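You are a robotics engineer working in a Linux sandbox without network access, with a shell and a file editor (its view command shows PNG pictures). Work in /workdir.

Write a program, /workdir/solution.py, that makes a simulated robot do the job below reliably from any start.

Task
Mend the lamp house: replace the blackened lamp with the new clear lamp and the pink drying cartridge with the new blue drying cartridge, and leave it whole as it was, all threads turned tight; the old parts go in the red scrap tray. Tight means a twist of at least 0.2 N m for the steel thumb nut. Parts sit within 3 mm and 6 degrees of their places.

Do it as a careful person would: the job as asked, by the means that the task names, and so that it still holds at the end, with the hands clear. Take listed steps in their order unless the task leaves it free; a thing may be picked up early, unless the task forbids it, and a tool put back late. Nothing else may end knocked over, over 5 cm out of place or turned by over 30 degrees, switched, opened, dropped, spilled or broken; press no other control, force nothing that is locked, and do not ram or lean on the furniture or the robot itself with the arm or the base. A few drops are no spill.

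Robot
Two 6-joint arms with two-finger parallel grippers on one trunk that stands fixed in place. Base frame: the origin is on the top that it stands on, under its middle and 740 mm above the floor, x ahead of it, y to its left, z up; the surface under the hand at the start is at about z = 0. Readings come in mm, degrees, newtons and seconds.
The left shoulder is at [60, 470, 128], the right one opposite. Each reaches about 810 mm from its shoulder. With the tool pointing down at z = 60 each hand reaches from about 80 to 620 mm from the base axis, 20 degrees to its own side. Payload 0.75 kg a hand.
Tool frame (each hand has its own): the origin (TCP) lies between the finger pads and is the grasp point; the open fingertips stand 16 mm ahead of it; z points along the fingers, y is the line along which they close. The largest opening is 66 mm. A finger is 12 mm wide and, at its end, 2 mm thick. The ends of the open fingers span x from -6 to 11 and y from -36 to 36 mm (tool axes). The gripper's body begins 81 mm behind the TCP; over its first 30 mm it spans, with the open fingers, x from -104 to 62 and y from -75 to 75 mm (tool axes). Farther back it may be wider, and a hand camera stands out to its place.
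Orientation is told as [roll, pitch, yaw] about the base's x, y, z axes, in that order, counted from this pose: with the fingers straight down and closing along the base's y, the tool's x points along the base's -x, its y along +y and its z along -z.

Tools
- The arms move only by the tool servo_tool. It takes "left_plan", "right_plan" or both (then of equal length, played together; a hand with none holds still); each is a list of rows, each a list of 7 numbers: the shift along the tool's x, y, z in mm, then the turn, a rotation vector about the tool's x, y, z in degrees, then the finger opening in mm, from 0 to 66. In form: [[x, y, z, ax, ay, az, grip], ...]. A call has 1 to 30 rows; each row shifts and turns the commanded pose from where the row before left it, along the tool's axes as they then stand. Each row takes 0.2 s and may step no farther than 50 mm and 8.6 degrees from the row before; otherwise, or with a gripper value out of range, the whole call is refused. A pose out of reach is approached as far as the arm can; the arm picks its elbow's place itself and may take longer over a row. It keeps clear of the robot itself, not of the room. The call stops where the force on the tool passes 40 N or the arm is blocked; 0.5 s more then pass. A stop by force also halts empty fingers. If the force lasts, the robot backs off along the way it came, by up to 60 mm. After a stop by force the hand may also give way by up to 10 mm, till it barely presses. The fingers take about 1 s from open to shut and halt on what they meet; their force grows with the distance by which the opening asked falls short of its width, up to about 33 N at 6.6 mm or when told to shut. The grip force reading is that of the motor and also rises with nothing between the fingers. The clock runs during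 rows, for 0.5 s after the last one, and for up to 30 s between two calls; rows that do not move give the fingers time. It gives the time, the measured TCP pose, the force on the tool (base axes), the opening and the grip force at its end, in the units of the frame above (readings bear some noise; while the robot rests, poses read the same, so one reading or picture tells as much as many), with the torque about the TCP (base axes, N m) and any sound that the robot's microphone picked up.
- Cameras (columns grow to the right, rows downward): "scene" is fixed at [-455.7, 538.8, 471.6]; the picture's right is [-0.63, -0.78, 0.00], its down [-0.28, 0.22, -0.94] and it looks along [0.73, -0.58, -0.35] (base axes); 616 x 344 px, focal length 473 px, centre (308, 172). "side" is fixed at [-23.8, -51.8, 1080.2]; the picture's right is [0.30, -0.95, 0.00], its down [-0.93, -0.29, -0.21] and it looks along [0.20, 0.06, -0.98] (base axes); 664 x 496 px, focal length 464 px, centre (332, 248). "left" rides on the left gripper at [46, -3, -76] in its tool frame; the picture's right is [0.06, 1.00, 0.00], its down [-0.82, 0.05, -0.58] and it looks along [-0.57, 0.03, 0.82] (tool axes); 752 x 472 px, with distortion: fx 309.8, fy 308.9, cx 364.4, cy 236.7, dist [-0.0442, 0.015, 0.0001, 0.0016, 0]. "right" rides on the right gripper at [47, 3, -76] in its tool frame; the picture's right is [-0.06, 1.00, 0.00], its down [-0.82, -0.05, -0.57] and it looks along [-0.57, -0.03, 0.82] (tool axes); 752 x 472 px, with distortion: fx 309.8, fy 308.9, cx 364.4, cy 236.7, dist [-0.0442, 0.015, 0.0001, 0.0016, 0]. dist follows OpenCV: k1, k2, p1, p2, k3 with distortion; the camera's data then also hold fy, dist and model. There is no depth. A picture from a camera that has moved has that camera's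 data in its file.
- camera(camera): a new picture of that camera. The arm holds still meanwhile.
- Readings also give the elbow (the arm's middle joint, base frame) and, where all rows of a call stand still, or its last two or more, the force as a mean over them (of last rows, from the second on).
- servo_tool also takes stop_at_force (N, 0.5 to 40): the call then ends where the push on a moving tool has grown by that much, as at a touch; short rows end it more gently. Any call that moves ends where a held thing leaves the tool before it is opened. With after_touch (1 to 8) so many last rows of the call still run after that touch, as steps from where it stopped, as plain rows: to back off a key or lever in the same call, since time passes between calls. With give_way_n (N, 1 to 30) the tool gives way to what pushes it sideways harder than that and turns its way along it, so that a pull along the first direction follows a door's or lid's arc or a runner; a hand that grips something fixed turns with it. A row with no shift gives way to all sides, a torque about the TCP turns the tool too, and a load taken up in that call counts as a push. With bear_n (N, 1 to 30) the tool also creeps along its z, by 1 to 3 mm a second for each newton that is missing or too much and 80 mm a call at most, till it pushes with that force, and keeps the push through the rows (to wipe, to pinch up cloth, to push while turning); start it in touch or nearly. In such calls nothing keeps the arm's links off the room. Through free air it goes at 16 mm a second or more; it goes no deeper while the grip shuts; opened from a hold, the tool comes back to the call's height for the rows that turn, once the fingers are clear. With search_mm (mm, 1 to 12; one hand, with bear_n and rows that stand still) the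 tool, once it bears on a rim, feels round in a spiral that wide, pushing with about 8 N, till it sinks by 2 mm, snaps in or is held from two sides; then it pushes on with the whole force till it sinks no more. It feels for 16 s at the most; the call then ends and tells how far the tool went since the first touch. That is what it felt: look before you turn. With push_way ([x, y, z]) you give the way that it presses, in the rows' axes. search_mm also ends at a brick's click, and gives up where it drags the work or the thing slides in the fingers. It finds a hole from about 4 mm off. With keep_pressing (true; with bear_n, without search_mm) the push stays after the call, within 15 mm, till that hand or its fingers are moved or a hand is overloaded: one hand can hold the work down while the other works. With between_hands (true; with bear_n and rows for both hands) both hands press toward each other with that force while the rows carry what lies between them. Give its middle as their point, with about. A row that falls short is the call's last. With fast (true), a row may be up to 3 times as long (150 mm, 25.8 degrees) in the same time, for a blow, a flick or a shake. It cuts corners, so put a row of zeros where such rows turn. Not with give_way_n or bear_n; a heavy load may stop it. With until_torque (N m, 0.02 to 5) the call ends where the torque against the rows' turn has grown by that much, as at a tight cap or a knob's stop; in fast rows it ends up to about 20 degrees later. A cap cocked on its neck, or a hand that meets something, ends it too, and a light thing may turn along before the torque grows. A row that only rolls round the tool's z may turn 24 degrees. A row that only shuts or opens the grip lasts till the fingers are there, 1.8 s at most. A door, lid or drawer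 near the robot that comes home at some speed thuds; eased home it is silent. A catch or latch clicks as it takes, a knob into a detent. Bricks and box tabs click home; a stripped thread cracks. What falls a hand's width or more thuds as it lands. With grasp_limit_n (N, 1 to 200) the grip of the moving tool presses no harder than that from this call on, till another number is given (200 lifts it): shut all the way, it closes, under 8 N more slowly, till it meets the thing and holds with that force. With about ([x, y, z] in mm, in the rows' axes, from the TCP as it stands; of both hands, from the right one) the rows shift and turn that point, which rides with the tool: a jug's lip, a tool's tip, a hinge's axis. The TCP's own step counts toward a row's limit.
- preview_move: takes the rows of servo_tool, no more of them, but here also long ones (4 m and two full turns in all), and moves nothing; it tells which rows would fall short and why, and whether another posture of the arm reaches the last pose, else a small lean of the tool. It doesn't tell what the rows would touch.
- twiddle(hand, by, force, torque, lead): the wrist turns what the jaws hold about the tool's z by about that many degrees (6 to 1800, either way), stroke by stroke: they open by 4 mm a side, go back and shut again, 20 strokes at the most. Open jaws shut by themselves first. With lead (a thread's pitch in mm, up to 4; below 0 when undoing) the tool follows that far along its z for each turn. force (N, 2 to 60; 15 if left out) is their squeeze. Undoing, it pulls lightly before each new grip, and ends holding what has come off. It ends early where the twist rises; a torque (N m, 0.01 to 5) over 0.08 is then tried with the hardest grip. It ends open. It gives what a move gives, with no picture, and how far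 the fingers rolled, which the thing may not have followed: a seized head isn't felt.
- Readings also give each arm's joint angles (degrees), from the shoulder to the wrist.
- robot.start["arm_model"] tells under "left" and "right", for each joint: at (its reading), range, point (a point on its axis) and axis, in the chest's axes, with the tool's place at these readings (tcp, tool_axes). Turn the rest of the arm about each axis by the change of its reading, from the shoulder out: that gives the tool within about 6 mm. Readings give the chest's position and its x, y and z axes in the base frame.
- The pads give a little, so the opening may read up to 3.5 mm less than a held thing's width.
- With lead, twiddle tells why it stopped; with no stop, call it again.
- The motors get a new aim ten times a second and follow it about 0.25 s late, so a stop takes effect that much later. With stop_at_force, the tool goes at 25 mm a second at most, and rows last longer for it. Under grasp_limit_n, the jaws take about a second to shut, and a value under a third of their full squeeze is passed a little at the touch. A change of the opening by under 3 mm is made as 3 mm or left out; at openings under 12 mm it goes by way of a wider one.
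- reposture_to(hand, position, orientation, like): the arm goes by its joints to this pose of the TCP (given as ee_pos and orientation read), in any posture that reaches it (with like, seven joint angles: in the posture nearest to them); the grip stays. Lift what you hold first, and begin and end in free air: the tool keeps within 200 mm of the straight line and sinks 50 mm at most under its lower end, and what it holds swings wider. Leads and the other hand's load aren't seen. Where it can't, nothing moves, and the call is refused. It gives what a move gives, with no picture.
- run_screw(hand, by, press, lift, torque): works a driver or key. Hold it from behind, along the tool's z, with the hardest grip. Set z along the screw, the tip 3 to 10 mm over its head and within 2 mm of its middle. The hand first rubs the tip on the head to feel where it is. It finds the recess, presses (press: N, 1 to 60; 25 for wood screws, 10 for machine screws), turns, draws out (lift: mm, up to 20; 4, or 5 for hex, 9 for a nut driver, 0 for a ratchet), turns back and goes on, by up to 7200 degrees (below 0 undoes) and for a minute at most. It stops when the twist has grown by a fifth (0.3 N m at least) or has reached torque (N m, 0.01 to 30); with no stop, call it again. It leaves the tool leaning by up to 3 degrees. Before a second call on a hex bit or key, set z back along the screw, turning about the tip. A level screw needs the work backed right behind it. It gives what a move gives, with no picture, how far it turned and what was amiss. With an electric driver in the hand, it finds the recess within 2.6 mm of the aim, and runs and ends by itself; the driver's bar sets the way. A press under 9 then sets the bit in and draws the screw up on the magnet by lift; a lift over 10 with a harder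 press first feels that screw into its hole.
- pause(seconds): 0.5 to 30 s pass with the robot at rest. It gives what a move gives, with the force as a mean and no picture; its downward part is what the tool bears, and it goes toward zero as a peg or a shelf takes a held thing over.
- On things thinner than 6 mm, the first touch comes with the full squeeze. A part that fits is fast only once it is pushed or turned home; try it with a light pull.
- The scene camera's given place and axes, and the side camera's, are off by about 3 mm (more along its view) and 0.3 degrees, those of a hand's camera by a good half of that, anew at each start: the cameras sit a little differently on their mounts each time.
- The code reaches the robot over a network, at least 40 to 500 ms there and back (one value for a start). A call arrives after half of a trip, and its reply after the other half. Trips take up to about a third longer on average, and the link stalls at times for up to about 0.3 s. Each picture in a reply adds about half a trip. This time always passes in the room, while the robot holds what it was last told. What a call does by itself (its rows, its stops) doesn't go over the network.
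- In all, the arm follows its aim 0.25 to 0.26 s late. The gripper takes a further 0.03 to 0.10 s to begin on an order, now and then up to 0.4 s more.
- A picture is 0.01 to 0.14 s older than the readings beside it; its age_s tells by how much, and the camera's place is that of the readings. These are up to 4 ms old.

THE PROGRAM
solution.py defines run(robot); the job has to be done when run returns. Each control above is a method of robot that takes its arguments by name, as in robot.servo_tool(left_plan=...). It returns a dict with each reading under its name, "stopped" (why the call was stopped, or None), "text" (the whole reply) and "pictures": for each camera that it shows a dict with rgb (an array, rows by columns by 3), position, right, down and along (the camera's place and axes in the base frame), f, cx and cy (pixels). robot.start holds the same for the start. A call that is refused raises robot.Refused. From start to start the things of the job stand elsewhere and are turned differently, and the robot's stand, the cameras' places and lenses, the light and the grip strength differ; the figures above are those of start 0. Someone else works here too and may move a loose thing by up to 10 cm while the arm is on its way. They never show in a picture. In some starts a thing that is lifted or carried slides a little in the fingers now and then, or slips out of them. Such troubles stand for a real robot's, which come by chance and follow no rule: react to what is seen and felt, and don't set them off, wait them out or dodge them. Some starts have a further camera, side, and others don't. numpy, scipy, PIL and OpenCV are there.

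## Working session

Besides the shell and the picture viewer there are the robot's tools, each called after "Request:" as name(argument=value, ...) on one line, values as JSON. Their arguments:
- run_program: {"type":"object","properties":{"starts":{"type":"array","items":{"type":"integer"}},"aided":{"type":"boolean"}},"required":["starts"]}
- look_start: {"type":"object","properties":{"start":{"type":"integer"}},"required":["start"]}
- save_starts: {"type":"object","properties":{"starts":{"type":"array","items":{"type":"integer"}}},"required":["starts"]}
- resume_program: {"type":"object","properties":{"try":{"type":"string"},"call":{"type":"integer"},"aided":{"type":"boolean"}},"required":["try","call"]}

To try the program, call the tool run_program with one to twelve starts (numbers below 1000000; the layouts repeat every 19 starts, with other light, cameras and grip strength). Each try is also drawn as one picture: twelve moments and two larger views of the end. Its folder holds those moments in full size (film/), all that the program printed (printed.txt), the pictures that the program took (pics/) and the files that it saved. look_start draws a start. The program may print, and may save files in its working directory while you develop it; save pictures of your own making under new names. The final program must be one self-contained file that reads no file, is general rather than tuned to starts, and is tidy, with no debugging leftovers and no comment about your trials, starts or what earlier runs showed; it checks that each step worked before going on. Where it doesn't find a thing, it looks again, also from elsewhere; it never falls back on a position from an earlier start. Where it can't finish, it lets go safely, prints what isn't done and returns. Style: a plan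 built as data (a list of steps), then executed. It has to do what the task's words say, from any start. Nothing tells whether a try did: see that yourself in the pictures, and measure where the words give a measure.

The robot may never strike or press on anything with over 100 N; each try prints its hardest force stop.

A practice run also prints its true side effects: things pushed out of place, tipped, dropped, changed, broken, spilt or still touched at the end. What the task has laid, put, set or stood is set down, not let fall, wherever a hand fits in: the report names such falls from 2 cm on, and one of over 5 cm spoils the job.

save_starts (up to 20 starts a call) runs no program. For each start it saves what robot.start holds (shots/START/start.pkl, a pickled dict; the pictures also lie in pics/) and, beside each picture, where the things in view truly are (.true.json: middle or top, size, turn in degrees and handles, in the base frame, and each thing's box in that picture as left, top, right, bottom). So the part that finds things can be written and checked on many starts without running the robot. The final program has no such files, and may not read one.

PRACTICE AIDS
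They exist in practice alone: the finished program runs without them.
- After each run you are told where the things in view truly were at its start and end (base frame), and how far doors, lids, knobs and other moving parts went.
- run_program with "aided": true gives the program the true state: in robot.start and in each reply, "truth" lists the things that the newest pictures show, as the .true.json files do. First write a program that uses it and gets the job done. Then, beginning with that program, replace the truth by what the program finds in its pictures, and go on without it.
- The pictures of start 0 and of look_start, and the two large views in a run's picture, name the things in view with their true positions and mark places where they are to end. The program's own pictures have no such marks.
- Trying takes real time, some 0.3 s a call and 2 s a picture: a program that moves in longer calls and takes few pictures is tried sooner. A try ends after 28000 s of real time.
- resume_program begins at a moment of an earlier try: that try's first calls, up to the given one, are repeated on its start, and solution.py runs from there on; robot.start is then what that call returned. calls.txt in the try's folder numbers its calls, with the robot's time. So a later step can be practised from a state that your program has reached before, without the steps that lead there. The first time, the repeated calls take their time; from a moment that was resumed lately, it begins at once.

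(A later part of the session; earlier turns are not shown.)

```bash
cd /workdir; cat src/c_kin.py
```

```text
# ------------------------------------------------------------------ the arms

PAD = 3.0


def signed_angle(a, b, axis):
    def dot(u, v):
        return (u * v).sum(-1)
    return np.degrees(np.arctan2(dot(np.cross(a, b), axis), dot(a, b) - dot(a, axis) * dot(b, axis)))


class Kinematics:
    """Waist, shoulder, elbow and ball wrist, with sizes and ranges from the arm's model."""

    JOINTS = [0, 1, 3, 4, 5, 6]

    def __init__(self, model, chest):
        points = carry(chest, np.array(model["point"], float)[self.JOINTS])
        axes = np.array(model["axis"], float)[self.JOINTS] @ chest[:3, :3].T
        tool = chest @ pose(model["tcp"], squared(np.array(model["tool_axes"], float).T))
        self.shoulder, elbow, wrist = points[[1, 2, 4]]
        self.upper, self.fore = np.linalg.norm(elbow - self.shoulder), np.linalg.norm(wrist - elbow)
        self.hand = np.linalg.norm(tool[:3, 3] - wrist)
        pitch, fore = np.cross(Z, wrist - self.shoulder), wrist - elbow
        ways = [Z, pitch, pitch, fore, np.cross(fore, tool[:3, 2]), tool[:3, 2]]
        signs = np.sign((axes * ways).sum(1))[:, None]
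        travel = (np.array(model["range"], float) - np.array(model["at"], float)[:, None])[self.JOINTS]
        self.range = np.sort(self.solve(tool[None])[0].T + signs * travel, axis=1)

    def solve(self, T):
        """Joint angles, elbows and wrists for a stack of poses."""
        wrist = T[:, :3, 3] - self.hand * T[:, :3, 2]
        way = wrist - self.shoulder
        span = np.linalg.norm(way, axis=1)
        ahead = unit(way * [1, 1, 0])
        pitch = np.cross(Z, ahead)
        lift = np.arccos(np.clip((self.upper ** 2 + span ** 2 - self.fore ** 2) / (2 * self.upper * span), -1, 1))
        lean = (np.arccos(way[:, 2] / span) - lift)[:, None]
        upper = np.sin(lean) * ahead + np.cos(lean) * Z
        elbow = self.shoulder + self.upper * upper
        fore, tool_z = unit(wrist - elbow), T[:, :3, 2]
        hinge = unit(np.cross(fore, tool_z))
        angles = np.stack([np.degrees(np.arctan2(ahead[:, 1], ahead[:, 0])), np.degrees(lean[:, 0]),
                           signed_angle(upper, fore, pitch), signed_angle(pitch, hinge, fore),
                           signed_angle(fore, tool_z, hinge), signed_angle(hinge, T[:, :3, 1], tool_z)], 1)
        return angles, elbow, wrist

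    def angles(self, T):
        return self.solve(T[None])[0][0]

    def forward(self, q):
        R = turn(Z * q[0]) @ turn(Y * q[1])
        p = self.shoulder + self.upper * R[:, 2]
        R = R @ turn(Y * q[2])
        p = p + self.fore * R[:, 2]
        R = R @ turn(Z * q[3]) @ turn(Y * q[4]) @ turn(Z * q[5])
        return pose(p + self.hand * R[:, 2], R)

    def leg(self, qa, qb, pace=35.0):
        """Poses on the straight way between two postures, a row apart; the last joint never passes its ends."""
        a, b = (self.forward(np.r_[q[:5], 0]) for q in (qa, qb))
        distance, angle = gap(a, b)
        n = int(np.ceil(max(distance / pace, (angle + abs(qb[5] - qa[5])) / min(pace, 8.0), 1e-6)))
        return [between(a, b, t) @ pose(R=turn(Z * (qa[5] + t * (qb[5] - qa[5])))) for t in (np.arange(n) + 1) / n]

    def bent(self, q, errors):
        """The true joint angles: the readings, plus their offsets, plus the sag under gravity."""
        fore = np.sin(np.radians(q[1] + q[2]))
        lever = np.sin(np.radians(q[1])) + fore
        return q + errors[:6] + np.array([0, errors[6] * lever, errors[7] * fore, 0, 0, 0])


def finger_shape(width):
    """The outlines of both fingers in the tool's frame."""
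    shape = Shape(1.0)
    for side in (-1, 1):
        def at(x, out, z):
            return x, side * (width / 2 + out), z
        shape.line(at(7.3, 0, 16.1), at(-0.5, 0, 16.1), (0, -side, 1), "dark")
        shape.line(at(-2.2, 0.15, 14.1), at(-15.9, 3.9, -23.9), (-1, -side, 0), "dark")
        shape.line(at(8.7, 3.1, 14.1), at(13.3, 13.0, -8.9), (1, 0, 1), "dark")
    return shape


def finger_hulls(width):
    """Convex bodies that cover each finger, in the tool's frame."""
    blade = [(8.3, 0, 16.1), (-1.5, 0, 16.1), (8.3, 2.3, 16.1), (19.5, 5, -40), (19.5, 26, -40),
             (-27, 7, -55), (-27, 30, -55)]
    root = [(21, 5, -32), (21, 40, -32), (21, 5, -62), (21, 40, -62), (-10, 7, -60), (-10, 40, -60)]
    return [(np.array(hull, float) + (0, width / 2, 0)) * (1, side, 1) for hull in (blade, root) for side in (-1, 1)]


def hand_spheres(width):
    """Centres and radii, with a margin, of spheres that cover the fingers and the hand."""
    rows = []
    for z in (15, 10, 4, -4, -14, -26, -40, -58, -74):
        back = min(16 - z, 56)
        inner, outer = 1 + 0.09 * back, 1.5 + (0.42 * back if z > -30 else 38)
        rows += [(x, side * (width / 2 + y), z, 1 + 0.06 * back) for side in (-1, 1) for y in (inner, outer)
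                 for x in (-1 - 0.36 * back, 3, 7.5 + 0.2 * back)]
    rows += [(x, y, -93, 19) for x in (-23, 0, 23) for y in np.linspace(-63, 63, 7)]
    rows += [(54, 0, -86, 19), (-84, 0, -122, 32), (-52, 0, -122, 32), (-95, 12, -111, 17), (-95, -12, -111, 17)]
    return np.array(rows + [(0, 0, z, 47) for z in (-130, -165, -200)], float)


class Hitch(Exception):
    """Something went otherwise than planned, and the step has to look again."""


class Arm:
    """One arm. Its poses are true ones: the readings corrected by the calibration."""

    FRICTION = np.array([0.2, 0.42, 0.28, 0.03, 0.05, 0.25])
    STIFFNESS = np.array([85, 190, 230, 43, 80, 20])

    def __init__(self, robot, side):
        start = robot.start
        self.robot, self.side = robot, side
        chest = pose(start["chest position"], np.array(start["chest axes"], float).T)
        self.kin = Kinematics(start["arm_model"][side], chest)
        self.errors, self.clicks = np.zeros(8), 0
        self.take(start)
        self.aim, self.grip = self.read, self.width
        self.told_mount = self.mount = inv(self.read) @ View(start["pictures"][side]).T
        self.home = pose(self.kin.shoulder + (210, 0, 180), DOWN)

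    def take(self, reply):
        R = Rotation.from_euler("xyz", reply[self.side + "_orientation"], degrees=True).as_matrix()
        self.read = pose(reply[self.side + "_ee_pos"], R @ DOWN)
        self.width = reply[self.side + "_gripper_width"]
        self.force = np.array(reply[self.side + "_force"], float)
        self.stopped, self.text = reply.get("stopped"), reply.get("text", "")
        self.clicks += any("heard" in line and ("click" in line or "snap" in line) for line in self.text.splitlines())

    @property
    def q(self):
        return self.kin.angles(self.read)

    @property
    def posture(self):
        return self.kin.bent(self.q, self.errors)

    @property
    def T(self):
        return self.kin.forward(self.posture)

    def readings_for(self, posture):
        return 2 * posture - self.kin.bent(posture, self.errors)

    def reach(self, poses):
        """Postures, elbows, wrists, and the degrees left to the nearest limit (below 0: out of reach)."""
        q, elbow, wrist = self.kin.solve(np.reshape(poses, (-1, 4, 4)))
        told = q - self.errors[:6]
        limits = np.minimum(told - self.kin.range[:, 0], self.kin.range[:, 1] - told).min(1) - 4
        stretch = np.minimum(q[:, 2], told[:, 2]) - 13
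        return q, elbow, wrist, np.minimum.reduce([limits, stretch, told[:, 4] - 14, 110 - np.abs(told[:, 3])])

    def spun(self, T, spin):
        """The pose T, rolled till the last joint stands at the given angle."""
        return T @ pose(R=turn(Z * (spin + self.errors[5] - self.kin.angles(T)[5])))

    def bodies(self):
        _, elbow, wrist, _ = self.reach(self.T)
        links = ((self.kin.shoulder, elbow[0], 45), (elbow[0], wrist[0], 42), (wrist[0], self.T[:3, 3], 55))
        return [(Shape().rod(0, 0, 0, np.linalg.norm(b - a), radius), pose(a, swing(Z, b - a))) for a, b, radius in links]

    def play(self, aims, **options):
        """Run through commanded poses, one row each."""
        for first in range(0, len(aims), 30):
            chain = [self.aim] + aims[first:first + 30]
            steps = [inv(a) @ b for a, b in zip(chain, chain[1:])]
            rows = [[float(v) for v in (*step[:3, 3], *turn_of(step[:3, :3]), self.grip)] for step in steps]
            try:
                self.take(self.robot.servo_tool(**{self.side + "_plan": rows}, **options))
            except self.robot.Refused as refusal:
                raise Hitch(f"a move was refused: {refusal}") from refusal
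            self.aim = chain[-1]
            if self.stopped or "bear_n" in options:
                self.aim = self.read
            if self.stopped:
                break

    def drive(self, goals, lean, pace, free=True, **options):
        """Go through joint readings, the last one overshot by lean to overcome the joints' friction."""
        aims = [self.aim]
        for q in goals[:-1] + [goals[-1] + lean]:
            aims += self.kin.leg(self.kin.angles(aims[-1]), q, pace)
        self.play(aims[1:] + aims[-1:] * 2, **options)
        if free:
            short = gap(self.read, self.kin.forward(goals[-1]))[0]
            log("short", short, self.force) if short > 7 else 0
            if short + np.linalg.norm(self.force) / 2 > 25:
                self.stopped = self.stopped or "it is blocked"
            if self.stopped:
                raise Hitch(f"the {self.side} arm was stopped: {self.stopped}")
            aim = self.kin.angles(self.aim)
            aim += 0.75 * (self.q + lean - aim) * (np.abs(lean) > 0.9 * self.FRICTION)
            self.aim = self.kin.forward(np.clip(aim, self.q - 1.5 * self.FRICTION, self.q + 1.5 * self.FRICTION))

    def follow(self, postures, pace=30.0, **options):
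        goals = [self.readings_for(q) for q in postures]
        way = goals[-1] - (goals[-2] if len(goals) > 1 else self.q)
        self.drive(goals, np.clip(way / 0.3, -1, 1) * self.FRICTION, pace, **options)

    def go(self, goal, pace=20.0, **options):
        """Move straight to a true pose."""
        q, _, _, room = self.reach(goal)
        if room[0] < -4:
            raise Hitch(f"a pose is out of the {self.side} arm's reach")
        self.follow(q, pace, **options)

    def settle(self, goal, within=0.7, point=(0, 0, 0), height=1.5, pace=20.0, tries=8):
        """Bring a point of the tool to where it would be in the goal pose, in spite of the joints' friction."""
        self.go(goal, pace)
        target = self.readings_for(self.kin.angles(goal))
        for tried in range(tries):
            miss = carry(goal, point) - carry(self.T, point)
            slack = 1.0 if tried < tries / 2 else 1.4
            if np.hypot(*miss[:2]) < within * slack and abs(miss[2]) < height * slack and gap(goal, self.T)[1] < 1.2:
                return
            way = target - self.q
            move = np.abs(way) > 0.07 * np.array([1, 1, 1, 1.8, 1.8, 3])
            self.drive([np.where(move, target, self.kin.angles(self.aim))], np.sign(way) * self.FRICTION * move, pace)

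    def jaws(self, width, force=200):
        self.grip = float(width)
        self.play([self.aim] * 4, grasp_limit_n=force)

    def roll(self, angle, rise=0.0, rest=1, pace=22, lean=0 * Z, **options):
        """Turn what lies between the middles of the pads about the tool's z, leaning aside on the way,
        and tell how far the wrist went."""
        before, n = self.q[5], max(int(np.ceil(abs(angle) / pace)), 1)
        aims = [shifted(self.aim, Z * rise * t + lean) @ pose(PAD * X, turn(Z * angle * t)) @ pose(-PAD * X)
                for t in np.arange(not lean.any(), n + 1) / n]
        self.play(aims + [shifted(aims[-1], -lean)] * rest, **options)
        return self.q[5] - before

    def push(self, goal, force, point=(0, 0, 0), pace=4.0):
        """Go to a pose against a force at a point of the tool. Each soft joint gets its share, so the push is straight."""
        q = self.readings_for(self.kin.angles(goal))
        moves = np.array([carry(self.kin.forward(q + e), point) - carry(self.kin.forward(q - e), point) for e in np.eye(6)])
        bend = np.degrees(moves @ force / 2000 / np.radians(1) / self.STIFFNESS)
        self.drive([q], bend + np.clip((bend + q - self.q) / 0.3, -1, 1) * self.FRICTION, pace, False)

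    def relax(self):
        """Take the strain off a hand that bears on something: a stop at a touch makes its pose the commanded one."""
        self.play([shifted(self.aim, -Z * step) for step in (2, 4, 6, 8)], stop_at_force=1)

    def bear(self, way, force, rows=8, **options):
        """Push along a direction of the base frame, creeping on for as long as the work yields."""
        self.play([self.aim] * rows, bear_n=force, push_way=[float(v) for v in self.read[:3, :3].T @ self.told(way)], **options)

    def told(self, way):
        """A true direction as the readings have it."""
        return unit(self.kin.forward(self.readings_for(self.kin.angles(shifted(self.T, way))))[:3, 3]
                    - self.kin.forward(self.readings_for(self.posture))[:3, 3])

    def look(self):
        """A picture from the hand, placed by the calibration, with the fingers masked."""
        view = View(self.robot.camera(camera=self.side)["pictures"][self.side])
        view.T = self.T @ self.mount
        for hull in finger_hulls(self.width):
            view.hide(carry(self.T, hull), 3)
        return view

    def find_fingers(self):
        """Learn how the camera sits on its mount from where it sees the fingers."""
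        view = View(self.robot.camera(camera=self.side)["pictures"][self.side])
        view.T = self.told_mount
        fit = seek_shape(view, finger_shape(self.width), np.eye(4), (2, 2, 2, 0.05, 0.05, 0.05), 18)
        if fit.share > 0.8:
            self.mount = inv(fit.T) @ self.told_mount
        return fit.share > 0.8
```

```bash
cd /workdir; cat src/d_things.py
```

```text
# ------------------------------------------------------------------ the things

HALF_TURN = flat(0, 0, 180)


class Thing:
    """Something that stands free, has fallen on another thing (perched), or is carried by the lamp house or a hand (host)."""

    GROUND, SPINS = "table", (0,)
    usual, sure, stands = 0, 0.5, True

    def __init__(self, name, shape, spots, low, high, rests=(np.eye(4),), cell=10, yaws=range(0, 180, 10)):
        self.name, self.shape, self.spots, self.rests, self.cell, self.yaws = name, shape, spots, rests, cell, yaws
        self.low, self.high = np.array(low, float), np.array(high, float)
        self.corners = np.array(list(product(*zip(low, high))), float)
        self.hull = np.array(list(product(*(np.linspace(a, b, 2 + int((b - a) / 28)) for a, b in zip(low, high)))))
        self.patches = [spots.resting(rest).surround(self.GROUND, carry(rest, self.corners), 1.2 * cell + 2) for rest in rests]
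        self.host, self.local, self.floor, self.grasp = None, None, 0.0, None
        self.last, self.doubted, self.perched, self.fallen = pose(200 * X), False, False, False

    @property
    def T(self):
        return self.local if self.host is None else self.host.T @ self.local

    @property
    def known(self):
        return self.local is not None and (not isinstance(self.host, Thing) or self.host.known)

    @property
    def middle(self):
        return carry(self.T, (self.low + self.high) / 2)

    @property
    def place(self):
        return self.T if self.known else self.last

    def put(self, local, host=None, perched=False):
        self.host, self.local, self.perched = host, local, perched

    def lose(self):
        self.last, self.fallen = self.T, self.fallen or self.host is not None
        self.put(None)

    def face_like(self, T):
        """Of the two poses in which a thing looks the same, take the one that is nearer to T."""
        if self.yaws[-1] < 180 and self.T[:3, 0] @ T[:3, 0] < 0:
            self.local = self.local @ HALF_TURN

    def resting(self):
        """The number of the way in which it rests, and its place (x, y, yaw) on the table."""
        way = int(np.argmax([rest[2, :3] @ self.T[2, :3] for rest in self.rests]))
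        level = self.T @ inv(self.rests[way])
        return way, np.r_[level[:2, 3], heading(level[:3, 0])]


class Grasp:
    """The tool's pose in a part's frame, the part's width there, and how far the jaws open for it."""

    AWKWARD = 3

    def __init__(self, T, width, play, cost=0.0):
        self.T, self.width, self.opening, self.cost = T, width, width + play, cost


class Part(Thing):
    """A round part with its origin at its lower end, gripped from above, aslant or by its ends."""

    GROUND = "ground"
    SPINS = range(0, 360, 15)

    def __init__(self, name, shape, patches, length, width, widest, middle, sure=0.58):
        radius, self.stands = (width + widest) / 4, length < width
        lying = pose(Z * radius, turn(Y * 90) @ turn(Z * 180)) @ pose((0, 0, -length / 2))
        rests = (np.eye(4), lying, pose(Z * length, DOWN))
        super().__init__(name, shape, patches, (-widest / 2, -widest / 2, 0), (widest / 2, widest / 2, length),
                         rests, 5, range(0, 360, 20))
        self.usual, self.sure = int(not self.stands), sure
        self.grasps = [Grasp(pose((PAD, 0, length + 6), DOWN), width, 10)] if self.stands else []
        slants = {45: 0.5, 135: 0.5} if self.stands else {38: 0.2, 46: 0, 55: 0.3, 66: 0.6, 90: 0.6, 115: 3, 132: 3}
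        for slant, roll, lean, along in product(slants, (0, 180), (0, -20, 20), (0, -10, 9)):
            sin, cos = np.sin(np.radians(slant)), abs(np.cos(np.radians(slant)))
            beyond = min(10, (radius - 2.5 - 5.5 * cos - (width / 2 + 4) * np.sin(np.radians(abs(lean)))) / sin)
            beyond = (4 + (slant < 90)) * (not lean) if self.stands else beyond
            if beyond > 2 and (not along or (slant >= 66 and not self.stands)):
                held = pose(Z * (middle + along), turn(Z * lean) @ turn(Y * slant) @ DOWN @ turn(Z * roll))
                cost = slants[slant] + 0.7 * (roll == 0) + Grasp.AWKWARD * (bool(lean) + bool(along))
                self.grasps.append(Grasp(held @ pose((-3, 0, beyond - 16)), width, 9, cost))
        for roll, lean in product((90, -90), (0, -25, 25)):
            held = pose(Z * length / 2, turn(Z * lean) @ turn(Y * 90) @ DOWN @ turn(Z * roll))
            self.grasps.append(Grasp(held @ pose((-3, 0, min(radius - 4, 8) - 16)), length, 9, 4 + abs(lean) / 25))

    def resting(self):
        way = int(np.argmin([abs(rest[2, 2] - self.T[2, 2]) for rest in self.rests]))
        return way, np.r_[self.middle[:2], heading(self.T[:3, 2] if way == 1 else self.T[:3, 0] * self.rests[way][0, 0])]


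class Hood(Thing):
    """It is carried by the faces of its handle; when it has toppled, it is stood up by the handle's ends."""

    grasps = [Grasp(flat(0, 0, yaw) @ pose((2, 0, 88), DOWN), 10, 16) for yaw in (0, 180)]
    grasps += [Grasp(pose(Z * 81, turn(X * slant) @ DOWN @ turn(Z * roll)) @ pose((-PAD, 0, -9)), 34, 14, 1 + abs(abs(slant) - 45) / 25)
               for slant, roll in product((-73, -60, -45, -25, 25, 45, 60, 73), (-90, 90))]

    @staticmethod
    def tipped(sideways, endways=0):
        """Its pose on the table when it is tipped by these angles."""
        R = turn(Y * endways) @ turn(X * sideways)
        corners = np.array(list(product((-65, 65), (-29, 29), (-33, 33)))) @ R.T
        return pose(-Z * corners[:, 2].min(), R) @ pose(-33 * Z)


class House(Thing):
    grasps = [Grasp(flat(0, 0, yaw) @ pose(Z * 103, turn(Y * lean) @ DOWN) @ pose((-PAD, 0, -16)), 10, 16, abs(lean) / 20)
              for yaw, lean in product((0, 180), (0, -15, 15, -30, 30))]


STUDS = (-48.0, 48.0)
HOOD_SEAT, LAMP_SEAT, CARTRIDGE_SEAT = pose((0, 0, 30)), pose((-18, 0, 30.5)), pose((20.8, 0, 29.8))
NUT_SEATS = [pose((x, 0, 96)) for x in STUDS]
TRAY_FLOOR, TIGHT = 4.0, 0.21
SPUN = {spin: flat(0, 0, spin) for spin in Part.SPINS}
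LEAFLET_REST = pose((0, -97, 1), turn(X * -28.4))


@lru_cache(maxsize=None)
def bare_house():
    """How the lamp house looks without its hood."""
    patches = Patches().face("grey", (-78, -39, 0, 39, 78), (-43, -25, 25, 43), [30], Z)
    return Thing("lamp house", Shape(), patches, (-85, -50, 0), (85, 50, 30)).patches


def make_house():
    shape = Shape().box((-85, -50, 0), (85, 50, 30), "cool", 5).box((45, -60, 5), (70, -50, 25))
    shape.box((-70, 50, 5), (-45, 60, 25))
    x = LAMP_SEAT[0, 3]
    shape.rod(x, 0, 30, 41.5, 14.5).ring(x, 0, 41.5, 14.5, "light").ring(x, 0, 41.5, 8.3, "dark")
    x = CARTRIDGE_SEAT[0, 3]
    shape.rod(x, 0, 30, 43.5, 14, "dark").rim(x, 0, 43.5, 14, 1, "dark").rim(x, 0, 30, 14, -1, "dark")
    for x in STUDS:
        shape = shape + Shape(1.5).rod(x, 0, 30, 93, 4.8, "any").rod(x, 0, 93, 104, 3, "any").ring(x, 0, 105, 2.3, "any")
    patches = Patches().face("green", (-12, -4, 4, 12), [0], [117], Z)
    patches.face("dark top", (-26, 0, 26), (-21, 21), [96], Z).face("dark top", (-60, 60), (-24, 24), [96], Z)
    for way in (-1, 1):
        patches.face("green", (-10, 0, 10), [5 * way], [108], Y * way)
        patches.face("dark side", (-58, -40, 40, 58), [29 * way], (38, 62, 88), Y * way)
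        patches.face("dark side", [65 * way], (-20, 0, 20), (38, 62, 88), X * way)
        patches.face("grey", (-78, -40, 0, 40, 78), [42 * way], [30], Z + Y * 3 * way)
        patches.face("grey", [77 * way], (-25, 0, 25), [30], Z + X * 3 * way)
    return House("lamp house", shape, patches, (-85, -50, 0), (85, 50, 96), cell=8)


def make_hood():
    shape = Shape().box((-65, -29, 0), (65, 29, 66), "dark").box((-17, -5, 64), (17, 5, 90), "green", 2)
    patches = Patches().face("green", (-12, -4, 4, 12), [0], [87], Z)
    patches.face("dark", (-60, -26, 0, 26, 60), (-23, 23), [66], Z)
    for way in (-1, 1):
        shape.ring(48 * way, 0, 66, 3.5, "any")
        patches.face("dark", (-58, -40, 40, 58), [29 * way], (8, 32, 58), Y * way)
        patches.face("dark", [65 * way], (-20, 0, 20), (8, 32, 58), X * way)
        patches.face("green", (-10, 0, 10), [5 * way], [79], Y * way)
    return Hood("hood", shape, patches, (-65, -29, 0), (65, 29, 66), [Hood.tipped(angle) for angle in (0, 90, -90)], 8)


def make_nut(name):
    shape = Shape(1.5).rod(0, 0, 0, 4.5, 8).rod(0, 0, 4.5, 17, 12.65, "neutral").ring(0, 0, 4.5, 12.65, "neutral")
    shape.ring(0, 0, 17, 12.6, "steel").ring(0, 0, 17, 3.4, "dark")
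    shape.ring(0, 0, 0, 8, "any").ring(0, 0, 0, 3.4, "dark")
    patches = Patches().disc("pale", 8, 17).disc("pale", 8, 0, -1).barrel("grey", 12.7, (5, 12))
    return Part(name, shape, patches, 17, 25.4, 25.4, 10)


def make_lamp(name, clear):
    shape = Shape(1.5).rod(0, 0, 1, 11.2, 7.85, "brass").rim(0, 0, 0.2, 7.2, -1, "brass")
    shape.rod(0, 0, 11.2, 19.2, 14.8, "neutral").rim(0, 0, 11.2, 14.8, -1, "neutral").ring(0, 0, 19.2, 14.8, "any")
    tone = "neutral" if clear else "dark"
    shape.rod(0, 0, 19.2, 51, 14, tone, clear).rim(0, 0, 51, 14, 1, tone)
    shape.rod(0, 0, 51, 56, 9, None, clear).rim(0, 0, 56, 9, 1, tone)
    if clear:
        shape.rod(0, 0, 25, 45, 7.5, "any").ring(0, 0, 45, 7.5, "any")
    colour = "grey" if clear else "dark"
    patches = Patches().barrel("brass", 7.65, (2, 5, 8)).disc("brass", 4, 0, -1)
    patches.barrel(colour, 13.1, (24, 31, 38, 45, 51)).disc(colour, 6, 56)
    return Part(name, shape, patches, 56, 28, 30, 35)


def make_cartridge(name, tone):
    shape = Shape(1.5).rod(0, 0, 0, 6.3, 9.8, "light").rim(0, 0, 0.5, 9.3, -1, "light").rim(0, 0, 6.3, 9.8, -1, tone, True)
    shape.rod(0, 0, 6.3, 42, 8.8, tone).rod(0, 0, 42, 48, 10, tone).rim(0, 0, 48, 10, 1, tone)
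    patches = Patches().barrel(tone, 9, (11, 20, 29, 38, 45)).disc(tone, 6, 48)
    patches.barrel("grey", 9.8, (1, 3)).disc("grey", 5, 0, -1)
    return Part(name, shape, patches, 48, 19.6, 20, 29, 0.45)


def make_holder():
    shape = Shape().box((-100.5, -24, 0), (100.5, 24, 19))
    for way in (-1, 1):
        shape.line((-98, 24 * way, 19), (98, 24 * way, 19), Y * way, "light")
        shape.line((100.5 * way, -21, 19), (100.5 * way, 21, 19), X * way, "light")
    for x, radius in ((-77.7, 8.66), (-25.9, 10.65), (25.9, 8.66), (77.7, 10.65)):
        shape.ring(x, 0, 19, radius, "dark")
    patches = Patches().face("white", (-95, -52, 0, 52, 95), (-18, 0, 18), [19], Z)
    patches.face("dim", (-77.7, -25.9, 25.9, 77.7), (-2, 2), [19], Z)
    return Thing("holder", shape, patches, (-100.5, -24, 0), (100.5, 24, 19), cell=8)


def make_tray():
    shape = Shape().box((-84, -54, 0), (84, 54, 2)).box((-85, -55, 0), (85, 55, 30), "red", 1.5, solid=False)
    for way in (-1, 1):
        shape.box((-84, 53 * way - 1.5, 0), (84, 53 * way + 1.5, 29))
        shape.box((83 * way - 1.5, -54, 0), (83 * way + 1.5, 54, 29))
    patches = Patches().face("red", (-77, -40, 0, 40, 77), (-47, 0, 47), [28], Z)
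    return Thing("tray", shape, patches, (-85, -55, 0), (85, 55, 30))


def make_leaflet():
    """The leaning board, in a frame with z up its face."""
    shape = Shape(6).box((-212, 0, 0), (212, 5, 302)).box((-170, 0, 0), (170, 90, 210)).box((-170, 0, 0), (170, 170, 110))
    for way in (-1, 1):
        shape.line((210 * way, 0, 0), (210 * way, 0, 300), X * way, "any")
        shape.line((-210, 0, 150 + 150 * way), (210, 0, 150 + 150 * way), Z * way, "cool" if way < 0 else "any")
    patches = Patches().face("dark", (-45, -20, 0), [0], [88], -Y).face("dark", (85, 125, 165), [0], (55, 85), -Y)
    patches.face("dark", [160], [0], [215], -Y)
    patches.face("pale", (-190, -130, -70, 35, 120, 190), [0], [8], -Y).face("pale", (-170, -80, 20), [0], [240], -Y)
    patches.face("pale", (-198, 200), [0], (60, 110, 160, 230), -Y).face("pale", (-80, 30), [0], [130], -Y)
    return Thing("leaflet", shape, patches, (-210, 0, 0), (210, 0, 30), (LEAFLET_REST,), 18, range(0, 360, 8))


def robot_bodies():
    """The mast between the arms and the feet of the arms."""
    feet = Shape().rod(0, 0, 0, 45, 50).box((-34, -32, 0), (36, 32, 88))
    for y in (-470, 470):
        feet.rod(60, y, 0, 20, 108).rod(60, y, 0, 150, 70).box((-155, y - 50, 0), (0, y + 50, 60))
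    return [(feet, np.eye(4)), (Shape().rod(0, 0, 0, 900, 26), pose((3, 0, 71), turn(Y * -18)))]
```

```bash
cd /workdir; cat src/e_room.py
```

```text
# ------------------------------------------------------------------ the room: where things are, and the ways between them

class Site:
    """A pose for a part on the table, in the tray or on the lamp house (its host), with the lift that clears it."""

    def __init__(self, local, support=None, lift=45.0, cost=0.0, floor=0.0):
        self.local, self.support, self.lift, self.cost, self.floor = local, support, lift, cost, floor
        self.T, self.host = support.T @ local if support else local, None if floor else support


class Hop:
    """One carry of a part: the arm, the grasp, and the tool's poses at the start and at the site."""

    def __init__(self, arm, grasp, start, site, end):
        self.arm, self.grasp, self.start, self.site, self.end = arm, grasp, start, site, end


class Room:
    BACK_OFF = 65.0

    def __init__(self, arms):
        self.arms, self.fixed, self.taken, self.troubles, self.slack = arms, robot_bodies(), [], [], 0.0
        self.leaflet, self.tray, self.house, self.holder = make_leaflet(), make_tray(), make_house(), make_holder()
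        self.hood, self.nuts = make_hood(), [make_nut("thumb nut") for _ in STUDS]
        self.old_lamp, self.new_lamp = make_lamp("blackened lamp", False), make_lamp("clear lamp", True)
        self.old_cartridge = make_cartridge("pink cartridge", "pink")
        self.new_cartridge = make_cartridge("blue cartridge", "blue")
        self.things = [self.leaflet, self.tray, self.house, self.holder, self.new_cartridge, self.new_lamp,
                       self.hood, *self.nuts, self.old_lamp, self.old_cartridge]
        for thing, seat in zip(self.things[6:], (HOOD_SEAT, *NUT_SEATS, LAMP_SEAT, CARTRIDGE_SEAT)):
            thing.put(seat, self.house)

    def carried_by(self, host):
        return [thing for thing in self.things if thing.host is host]

    def whole(self, thing):
        """The shape of a thing together with what sits on it."""
        return sum((part.shape.moved(part.local[:3, 3]) for part in self.carried_by(thing)), thing.shape)

    def bodies(self, without=(), held=False):
        return self.fixed + [(thing.shape, thing.T) for thing in self.things if thing.known and thing not in without
                             and thing.host not in without and (held or not isinstance(thing.host, Arm))]

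    def distance(self, points, without=()):
        return np.min([shape.distance(carry(inv(T), points)) for shape, T in self.bodies(without)], 0)

    # ---- seeing

    def prepare(self, views, thing):
        """Tell the views what may stand in front of a thing."""
        for view in views:
            links = [body for arm in self.arms if np.linalg.norm(arm.T[:3, 3] - view.eye) > 150 for body in arm.bodies()]
            view.blockers = self.bodies([thing], True) + links

    def patches(self, thing):
        return bare_house() if thing is self.house and self.hood.host is not thing else thing.patches

    def search(self, thing, views, near=None, within=np.inf, way=None, but=()):
        """Look for a thing by its colours: anywhere on the table or near a place, resting in any way or a given one."""
        def allowed(xy):
            ok = (np.abs(xy - (150, 0)) < (620, 560)).all(1)
            if thing is not self.leaflet:
                ok &= self.distance(np.c_[xy, np.full(len(xy), 12.0)], [thing]) > thing.high[1] * 0.8 - 6
            for wrong in but:
                ok &= np.linalg.norm(xy - wrong, axis=1) > 22
            return ok if near is None else ok & (np.linalg.norm(xy - near[:2], axis=1) < within)

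        self.prepare(views, thing)
        found = {i: patches.search(views, thing.cell, thing.yaws, allowed)
                 for i, patches in enumerate(self.patches(thing)) if way in (None, i)}
        way = max(found, key=lambda i: found[i][1] + 0.2 * (i == thing.usual))
        place, evidence = found[way]
        log("search", thing.name, way, place, evidence)
        if evidence < 0.42:
            return False
        before, thing.floor = thing.place, TRAY_FLOOR * (thing is not self.tray and self.in_tray(place))
        thing.put(flat(*place, thing.floor) @ thing.rests[way])
        thing.face_like(before)
        if not isinstance(thing, Part):
            sigma = (8, 6, 3, 0.05, 2, 3) if thing is self.leaflet else (8, 8, 0.1, 0.05, 0.05, 4)
            fit = fit_shape(views, self.whole(thing), thing.T, sigma)
            thing.put(fit.T if fit.share > 0.45 else thing.T)
        return True

    def perches(self, thing, view):
        """The likeliest poses, by its colours, of a thing that has fallen on the lamp house or the holder."""
        levels = [(self.house, 30), (self.house, 96 if self.hood.host is self.house else 43), (self.holder, 19)]
        rests, found = thing.rests, []
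        if thing is self.hood:
            levels[-1] = self.house, 0
            rests = [Hood.tipped(*angles) for angles in product(range(-120, 121, 30), (-25, 0, 25))]
        self.prepare([view], thing)
        for (support, height), rest in product(levels, rests):
            if support.known and view.shows(view.project(support.middle)):
                rest, back = shifted(rest, Z * height), inv(support.T)
                place, evidence = thing.spots.resting(rest).search([view], thing.cell, thing.yaws, lambda xy: (
                    np.abs(xy @ back[:2, :2].T + back[:2, 3]) < support.high[:2] + thing.high[0]).all(1))
                if evidence > 0.35:
                    found.append((evidence, flat(*place) @ rest))
        return [T for _, T in sorted(found, key=lambda entry: -entry[0])[:12]]

    def in_tray(self, place):
        return self.tray.known and bool((np.abs(carry(inv(self.tray.T), np.r_[place[:2], 0])[:2]) < (82, 52)).all())

    def evidence(self, thing, views):
        """How strongly each of the views bears out that a thing is still in its place."""
        self.prepare(views, thing)
        way, place = thing.resting()
        places = place + np.array([(x, y, 0) for x, y in product((-4, 0, 4), repeat=2)])
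        return np.array([self.patches(thing)[way].evidence(view, places, True).max() for view in views])

    def refit(self, thing, view, reach=14, doubt=(5, 5, 2, 0.7, 0.7, 4), share=0.45, count=14):
        """Measure a free thing's pose by its edges in a hand's picture; tells the share of them that it found."""
        self.prepare([view], thing)
        way, place = thing.resting()
        fits = []
        for other in (way,) if thing not in self.nuts or way == 1 else (0, 2) if thing.fallen else (0,):
            rest, doubts = thing.rests[other], np.reshape(doubt, (2, 3))
            guess = flat(*place, thing.floor) @ rest
            if thing.perched:
                guess, doubts = thing.T @ inv(thing.rests[way]) @ rest, np.outer((1, 2), np.ones(3)) * doubts.max(1)[:, None]
            fit = seek_shape(view, self.whole(thing), guess, np.abs(doubts @ rest[:3, :3]).ravel(), reach, level=True)
            log("refit", thing.name, fit, guess)
            fits.append((fit.share + 0.04 * (other != thing.usual) + 0.03 * (other == way), fit))
        fit = max(fits, key=lambda entry: entry[0])[1]
        if fit.share < share or fit.count < count:
            return 0.0
        thing.local = fit.T
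        return fit.share

    def refind(self, thing, view, near, within, fallen=False):
        """Find a thing afresh in a hand's picture: of the likely places and ways of resting, the one its edges bear out."""
        def rate(reach, doubt):
            thing.face_like(before)
            share = self.refit(thing, view, reach, (doubt, doubt, 2, 0.7, 0.7, 9), thing.sure, 35)
            apart = thing is self.hood or self.distance(thing.middle[None], [thing])[0] > 4
            found.append((share * apart - 0.05 * thing.perched, thing.local, thing.floor, thing.perched))

        def sure(margin):
            return max(entry[0] for entry in found) > thing.sure + margin

        found, tried, before = [(0.0, thing.local, thing.floor, thing.perched)], [], thing.place
        if thing.known and not thing.perched:
            rate(100, 35)
        while len(tried) < 8 and not sure(0.08):
            spots = []
            for way in range(len(thing.rests)):
                if self.search(thing, [view], near, within, way, tried):
                    spots.append(thing.middle[:2])
                    rate(24, 7)
            if not spots:
                break
            tried += spots
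        if fallen and not sure(0.2):
            for T in self.perches(thing, view):
                thing.put(T, perched=True)
                thing.floor = 0.0
                rate(24, 7)
        share, thing.local, thing.floor, thing.perched = max(found, key=lambda entry: entry[0])
        return share

    def refit_round(self, thing, view):
        """Measure the neighbours of a thing too, so that the gaps between them are right."""
        for other in self.things[1:]:
            if other is not thing and other.host is None and other.known:
                if other.shape.distance(carry(inv(other.T), carry(thing.T, thing.hull))).min() < 60:
                    self.refit(other, view, 20, share=0.62, count=50)

    # ---- moving clear of things

    def spaces(self, arm, poses, width, load=None, without=()):
        """For each pose of the tool: the posture, the degrees to the joints' limits, and the free space
        round the fingers with their load and round the rest of the arm."""
        q, elbow, wrist, room = arm.reach(poses)
        spheres = hand_spheres(width)
        fingers = spheres[:, 3] < 10
        if load is not None:
            spheres = np.vstack([spheres, np.c_[carry(load.local, load.hull), np.zeros(len(load.hull))]])
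            fingers = np.r_[fingers, np.ones(len(spheres) - len(fingers), bool)]
        ok = room > -4
        T, t = np.reshape(poses, (-1, 4, 4))[ok], np.linspace(0.15, 1, 6)[:, None]
        points = np.concatenate([spheres[:, :3] @ T[:, :3, :3].transpose(0, 2, 1) + T[:, None, :3, 3],
                                 wrist[ok, None] + t * (elbow - wrist)[ok, None]], 1)
        radii, fingers = np.r_[spheres[:, 3], np.full(6, 55.0)], np.r_[fingers, np.zeros(6, bool)]
        low = points[..., 2] - radii
        space = np.minimum(self.distance(points, without) - radii, np.where(fingers & (low > -0.5), low + 10, low))
        free = np.full((len(q), 2), -99.0)
        free[ok] = np.c_[space[:, fingers].min(1), space[:, ~fingers].min(1)]
        return q, room, free

    def clearance(self, *arguments, **options):
        q, room, free = self.spaces(*arguments, **options)
        return q, room, free.min(1)

    def route(self, arm, goal):
        """Postures that lead the arm and its load to a pose, clear of all that is known."""
        load = next(iter(self.carried_by(arm)), None)
        width = max(arm.width, arm.grip)

        def steps(a, b):
            far, angle = gap(arm.kin.forward(np.r_[a[:5], 0]), arm.kin.forward(np.r_[b[:5], 0]))
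            n = int(max(1.15 * far / 28, (1.1 * angle + abs(a[5] - b[5])) / 7.5, np.abs(a - b)[:5].max() / 7)) + 1
            return list(np.linspace(a, b, n + 1)[1:])

        def free(postures):
            _, room, space = self.spaces(arm, [arm.kin.forward(q) for q in postures], width, load)
            return np.where(room[:, None] > -3, space, -99)

        def clear(a, b):
            path = steps(a, b)
            tool = np.array([arm.kin.forward(q)[:3, 3] for q in path])[:, None]
            need = np.minimum(*(np.minimum(space - 1 + margin / 96 * np.linalg.norm(tool - T[:3, 3], axis=2), margin)
                                for space, T in zip(ends, (arm.T, goal))))
            return (free(path) > need).all()

        def straightened(corners):
            if len(corners) < 2:
                return []
            onward = next(i for i in range(len(corners) - 1, 0, -1) if i == 1 or clear(corners[0], corners[i]))
            return steps(corners[0], corners[onward]) + straightened(corners[onward:])

        start, end, tucked = arm.posture, arm.kin.angles(goal), arm.kin.angles(arm.home)
        ends, random = np.maximum(free([start, end]), -5), np.random.default_rng(len(self.troubles))
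        trees = [[start]], [[end]]
        for tried in range(1200):
            margin = np.array([(24, 24), (24, 8), (14, 4), (4, 4)][tried // 300])
            own, other = trees[tried % 2], trees[1 - tried % 2]
            branch = own[int(len(own) * random.uniform() ** 2) * (tried > 40)]
            if tried % 300:
                aim = np.r_[branch[-1][0], tucked[1:5], branch[-1][5]] if tried > 40 and tried % 4 < 2 else other[0][0]
                q = branch[-1] + random.uniform(0, 0.6) * (aim - branch[-1]) * random.integers(0, 2, 6).clip(tried % 3 > 0)
                via = arm.kin.angles(shifted(arm.kin.forward(q), random.normal((0, 0, 90), 45, 3) * min(0.25 + tried / 80, random.uniform(0.2, 1.6))))
                if (free([via]) < 0.6 * margin).any() or not clear(branch[-1], via):
                    continue
                own.append(branch := branch + [via])
            for partner in other[:1] + sorted(other[1:], key=lambda chain: np.abs(chain[-1] - branch[-1]).sum())[:2]:
                if clear(branch[-1], partner[-1]):
                    corners = branch + partner[::-1]
                    log("route", arm.side, tried, ends.ravel()) if tried > 100 else 0
                    return straightened(corners[::-1] if tried % 2 else corners)
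        raise Hitch(f"no free way for the {arm.side} arm")

    def vantages(self, arm, target, distance):
        """Free poses from which the hand's camera has a place in view, and their postures."""
        outward = heading(target - arm.kin.shoulder)
        tilts = [np.zeros(3)] + [turn(Z * (outward + way)) @ Y * -tilt for way, tilt in
                                 ((0, 25), (0, 45), (60, 35), (-60, 35), (100, 30), (-100, 30), (180, 15))]
        poses = np.array([pose(target, turn(tilt) @ turn(Z * (outward + yaw)) @ DOWN) @ pose((8, 0, -distance))
                          for tilt in tilts for yaw in range(-135, 136, 45)])
        q, room, free = self.clearance(arm, poses, 66)
        good = (room > 6) & (free > 28)
        return poses[good], q[good]

    # ---- where parts can be set down, and how they get there

    def is_taken(self, spot):
        """Whether something unseen was felt to be in the way there."""
        return any(np.hypot(*(spot - other)[:2]) < 45 for other in self.taken)

    def table_sites(self, part, costs, count, lying=False):
        """The best free sites on the table, which surely extends between the things that stand on it."""
        feet = [(x, y) for x in (-55, 170) for y in (-470, 470)]
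        outline = np.vstack([feet] + [carry(thing.T, thing.corners)[:, :2] for thing in self.things
                                      if thing.known and thing.host is None])
        sides = ConvexHull(outline).equations
        spots = np.array([(x, y, 0.0) for x in range(-300, 640, 30) for y in range(-360, 361, 30)])
        spots = spots[[not self.in_tray(p) and not self.is_taken(p) for p in spots]]
        way = 1 if lying else part.usual
        rests = [flat(0, 0, yaw) @ part.rests[way] for yaw in range(0, 360, 30 if way or part is self.hood else 360)]
        points = spots[:, None, None] + np.array([carry(rest, part.hull) for rest in rests])
        inside = -(points[..., :2] @ sides[:, :2].T + sides[:, 2]).max((2, 3))
        space = self.distance(points, [part]).min(2)
        total = costs(spots)[:, None] + np.clip((55 - space) / 15, 0, 3) + np.clip((60 - inside) / 40, 0, 2)
        total[(space < 20) | (inside < 0)] = np.inf
        return [Site(shifted(rests[k], spots[i]), cost=total[i, k]) for i in np.argsort(total.min(1))[:count]
                for k in np.flatnonzero(np.isfinite(total[i]))]

    def tray_sites(self, part):
        sites = []
        for x, y, yaw in product(range(-54, 55, 18), (-20, 0, 20), range(0, 360, 30)):
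            site = Site(flat(x, y, yaw, TRAY_FLOOR) @ part.rests[1], self.tray, 50, max(36 - abs(x), 0) / 3, TRAY_FLOOR)
            axis = carry(site.T, np.outer(np.linspace(0.1, 0.9, 5), Z * part.high[2]))
            if self.distance(axis + Z * 4, [part]).min() > part.high[0] + 3 and not self.is_taken(axis[2]):
                sites.append(site)
        return sites

    def house_site(self, part, seat):
        return Site(seat, self.house, 36.0 if part in self.nuts else 88.0)

    def own_site(self, part):
        if part.host is self.house:
            return self.house_site(part, part.local)
        return Site(part.T, lift=90.0 if part.perched or (part is self.hood and part.T[2, 2] < 0.9) else 45.0)

    def access(self, arm, part, grasp, sites):
        """For each site, the cost of holding the part there in this grasp, and the tool's pose."""
        numbers, tools = zip(*[(i, site.T @ SPUN[spin] @ grasp.T) for i, site in enumerate(sites)
                               for spin in (part.SPINS if abs(site.T[2, 2]) > 0.7 else (0,))])
        numbers, tools = np.array(numbers), np.array(tools)
        lifts = np.array([site.lift for site in sites])[numbers, None] * Z
        backs = -self.BACK_OFF * tools[:, :3, 2]
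        stages = [(share * way, width) for share in (0, 1, 0.4) for way, width in ((backs, grasp.opening), (lifts, grasp.width))]
        cost, posture = np.where(tools[:, 2, 2] < -0.25, grasp.cost, np.inf), np.zeros((len(tools), 6))
        for k, (shift, width) in enumerate(stages):
            alive = np.flatnonzero(np.isfinite(cost))
            if len(alive):
                poses = tools[alive]
                poses[:, :3, 3] += shift[alive]
                q, room, free = self.clearance(arm, poses, width, without=[part])
                posture[alive] = q if k == 0 else posture[alive]
                tight = np.clip(1 - room / 20, 0, 1) ** 2 + 2 * np.clip(1 - free / 14, 0, 1) ** 2 + np.clip(3 - free, 0, 6) / 2
                possible = (np.minimum(room, free) > -self.slack) & (np.abs(q - posture[alive]).max(1) < 60)
                cost[alive] += np.where(possible, tight * (1 if k < 2 else 0.7), np.inf)
        lens, feet = (tools @ arm.mount)[:, :3, 3], np.array([site.T[:3, 3] for site in sites])[numbers] + 12 * Z
        alive = np.isfinite(cost)
        sight = lens[alive, None] + np.linspace(0.05, 0.65, 13)[:, None] * (feet - lens)[alive, None]
        hidden = np.clip(1 - self.distance(sight, [part]).min(1) / 16, 0, 1)
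        cost[alive] += 3 * hidden + 8 * hidden ** 2 * (sites[0].host is not None and part.host is not self.house)
        cost += np.abs(posture[:, 5]) / 400 + np.abs(posture[:, 3]) / 100
        best = [np.flatnonzero(numbers == i)[np.argmin(cost[numbers == i])] for i in range(len(sites))]
        return cost[best], tools[best]

    def plan(self, part, goals, house_arm, held=None):
        """The first hop of the best way to a goal: at once, or through one or two regrasps on the table."""
        def costs(spots):
            return sum(np.linalg.norm(spots[:, :2] - p[:2], axis=1) for p in (part.middle, goals[0].T[:3, 3])) / 250

        @lru_cache(maxsize=None)
        def layer(name):
            if name == "start":
                return [self.own_site(part)]
            if name == "goal":
                return goals
            return self.table_sites(part, costs, 30 + int(25 * self.slack), name == "lying")

        @lru_cache(maxsize=None)
        def table(option, name):
            (arm, grasp), sites = option, layer(name)
            barred = not sites or (sites[0].host and (grasp.cost >= Grasp.AWKWARD or part.stands and (arm is not house_arm or grasp.T[2, 2] > -0.99)))
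            if barred:
                return np.full(max(len(sites), 1), np.inf), None
            cost, tools = self.access(arm, part, grasp, sites)
            return cost + np.array([site.cost for site in sites]) / 2 + 2 * self.troubles.count((part, *option)), tools

        def after(names):
            """For each site of the first layer, the cost of going on from there through the others."""
            if len(names) == 1:
                return 0.0
            onward = {option: (table(option, names[1])[0] + after(names[1:])).min() for option in options}
            return np.min([table(o, names[0])[0] + 5 + onward[o] for o in options if np.isfinite(onward[o])]
                          or [np.inf], 0)

        options = [(arm, grasp) for arm, grasp in product(self.arms, part.grasps) if grasp.cost < Grasp.AWKWARD]
        firsts = {held: 0.0} if held else {o: table(o, "start")[0][0] for o in product(self.arms, part.grasps)}
        firsts = {o: firsts[o] for rank, o in enumerate(sorted(firsts, key=firsts.get))
                  if np.isfinite(firsts[o]) and (o in options or rank < 6)}
        ways = [("goal",), ("table", "goal"), ("table", "table", "goal")]
        if part in self.nuts:
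            ways[2:] = ("lying", "goal"), ("lying", "table", "goal")
        best, least = None, np.inf
        for names in ways:
            if least > 7 * len(names) - 3 and firsts:
                onward = after(names)
                for option, first in firsts.items():
                    cost, tools = table(option, names[0])
                    i = int(np.argmin(cost + onward))
                    if first + (cost + onward)[i] < least:
                        least = first + (cost + onward)[i]
                        start = None if held else table(option, "start")[1][0]
                        best = Hop(*option, start, layer(names[0])[i], tools[i])
        log("plan", part.name, best, least)
        return best
```

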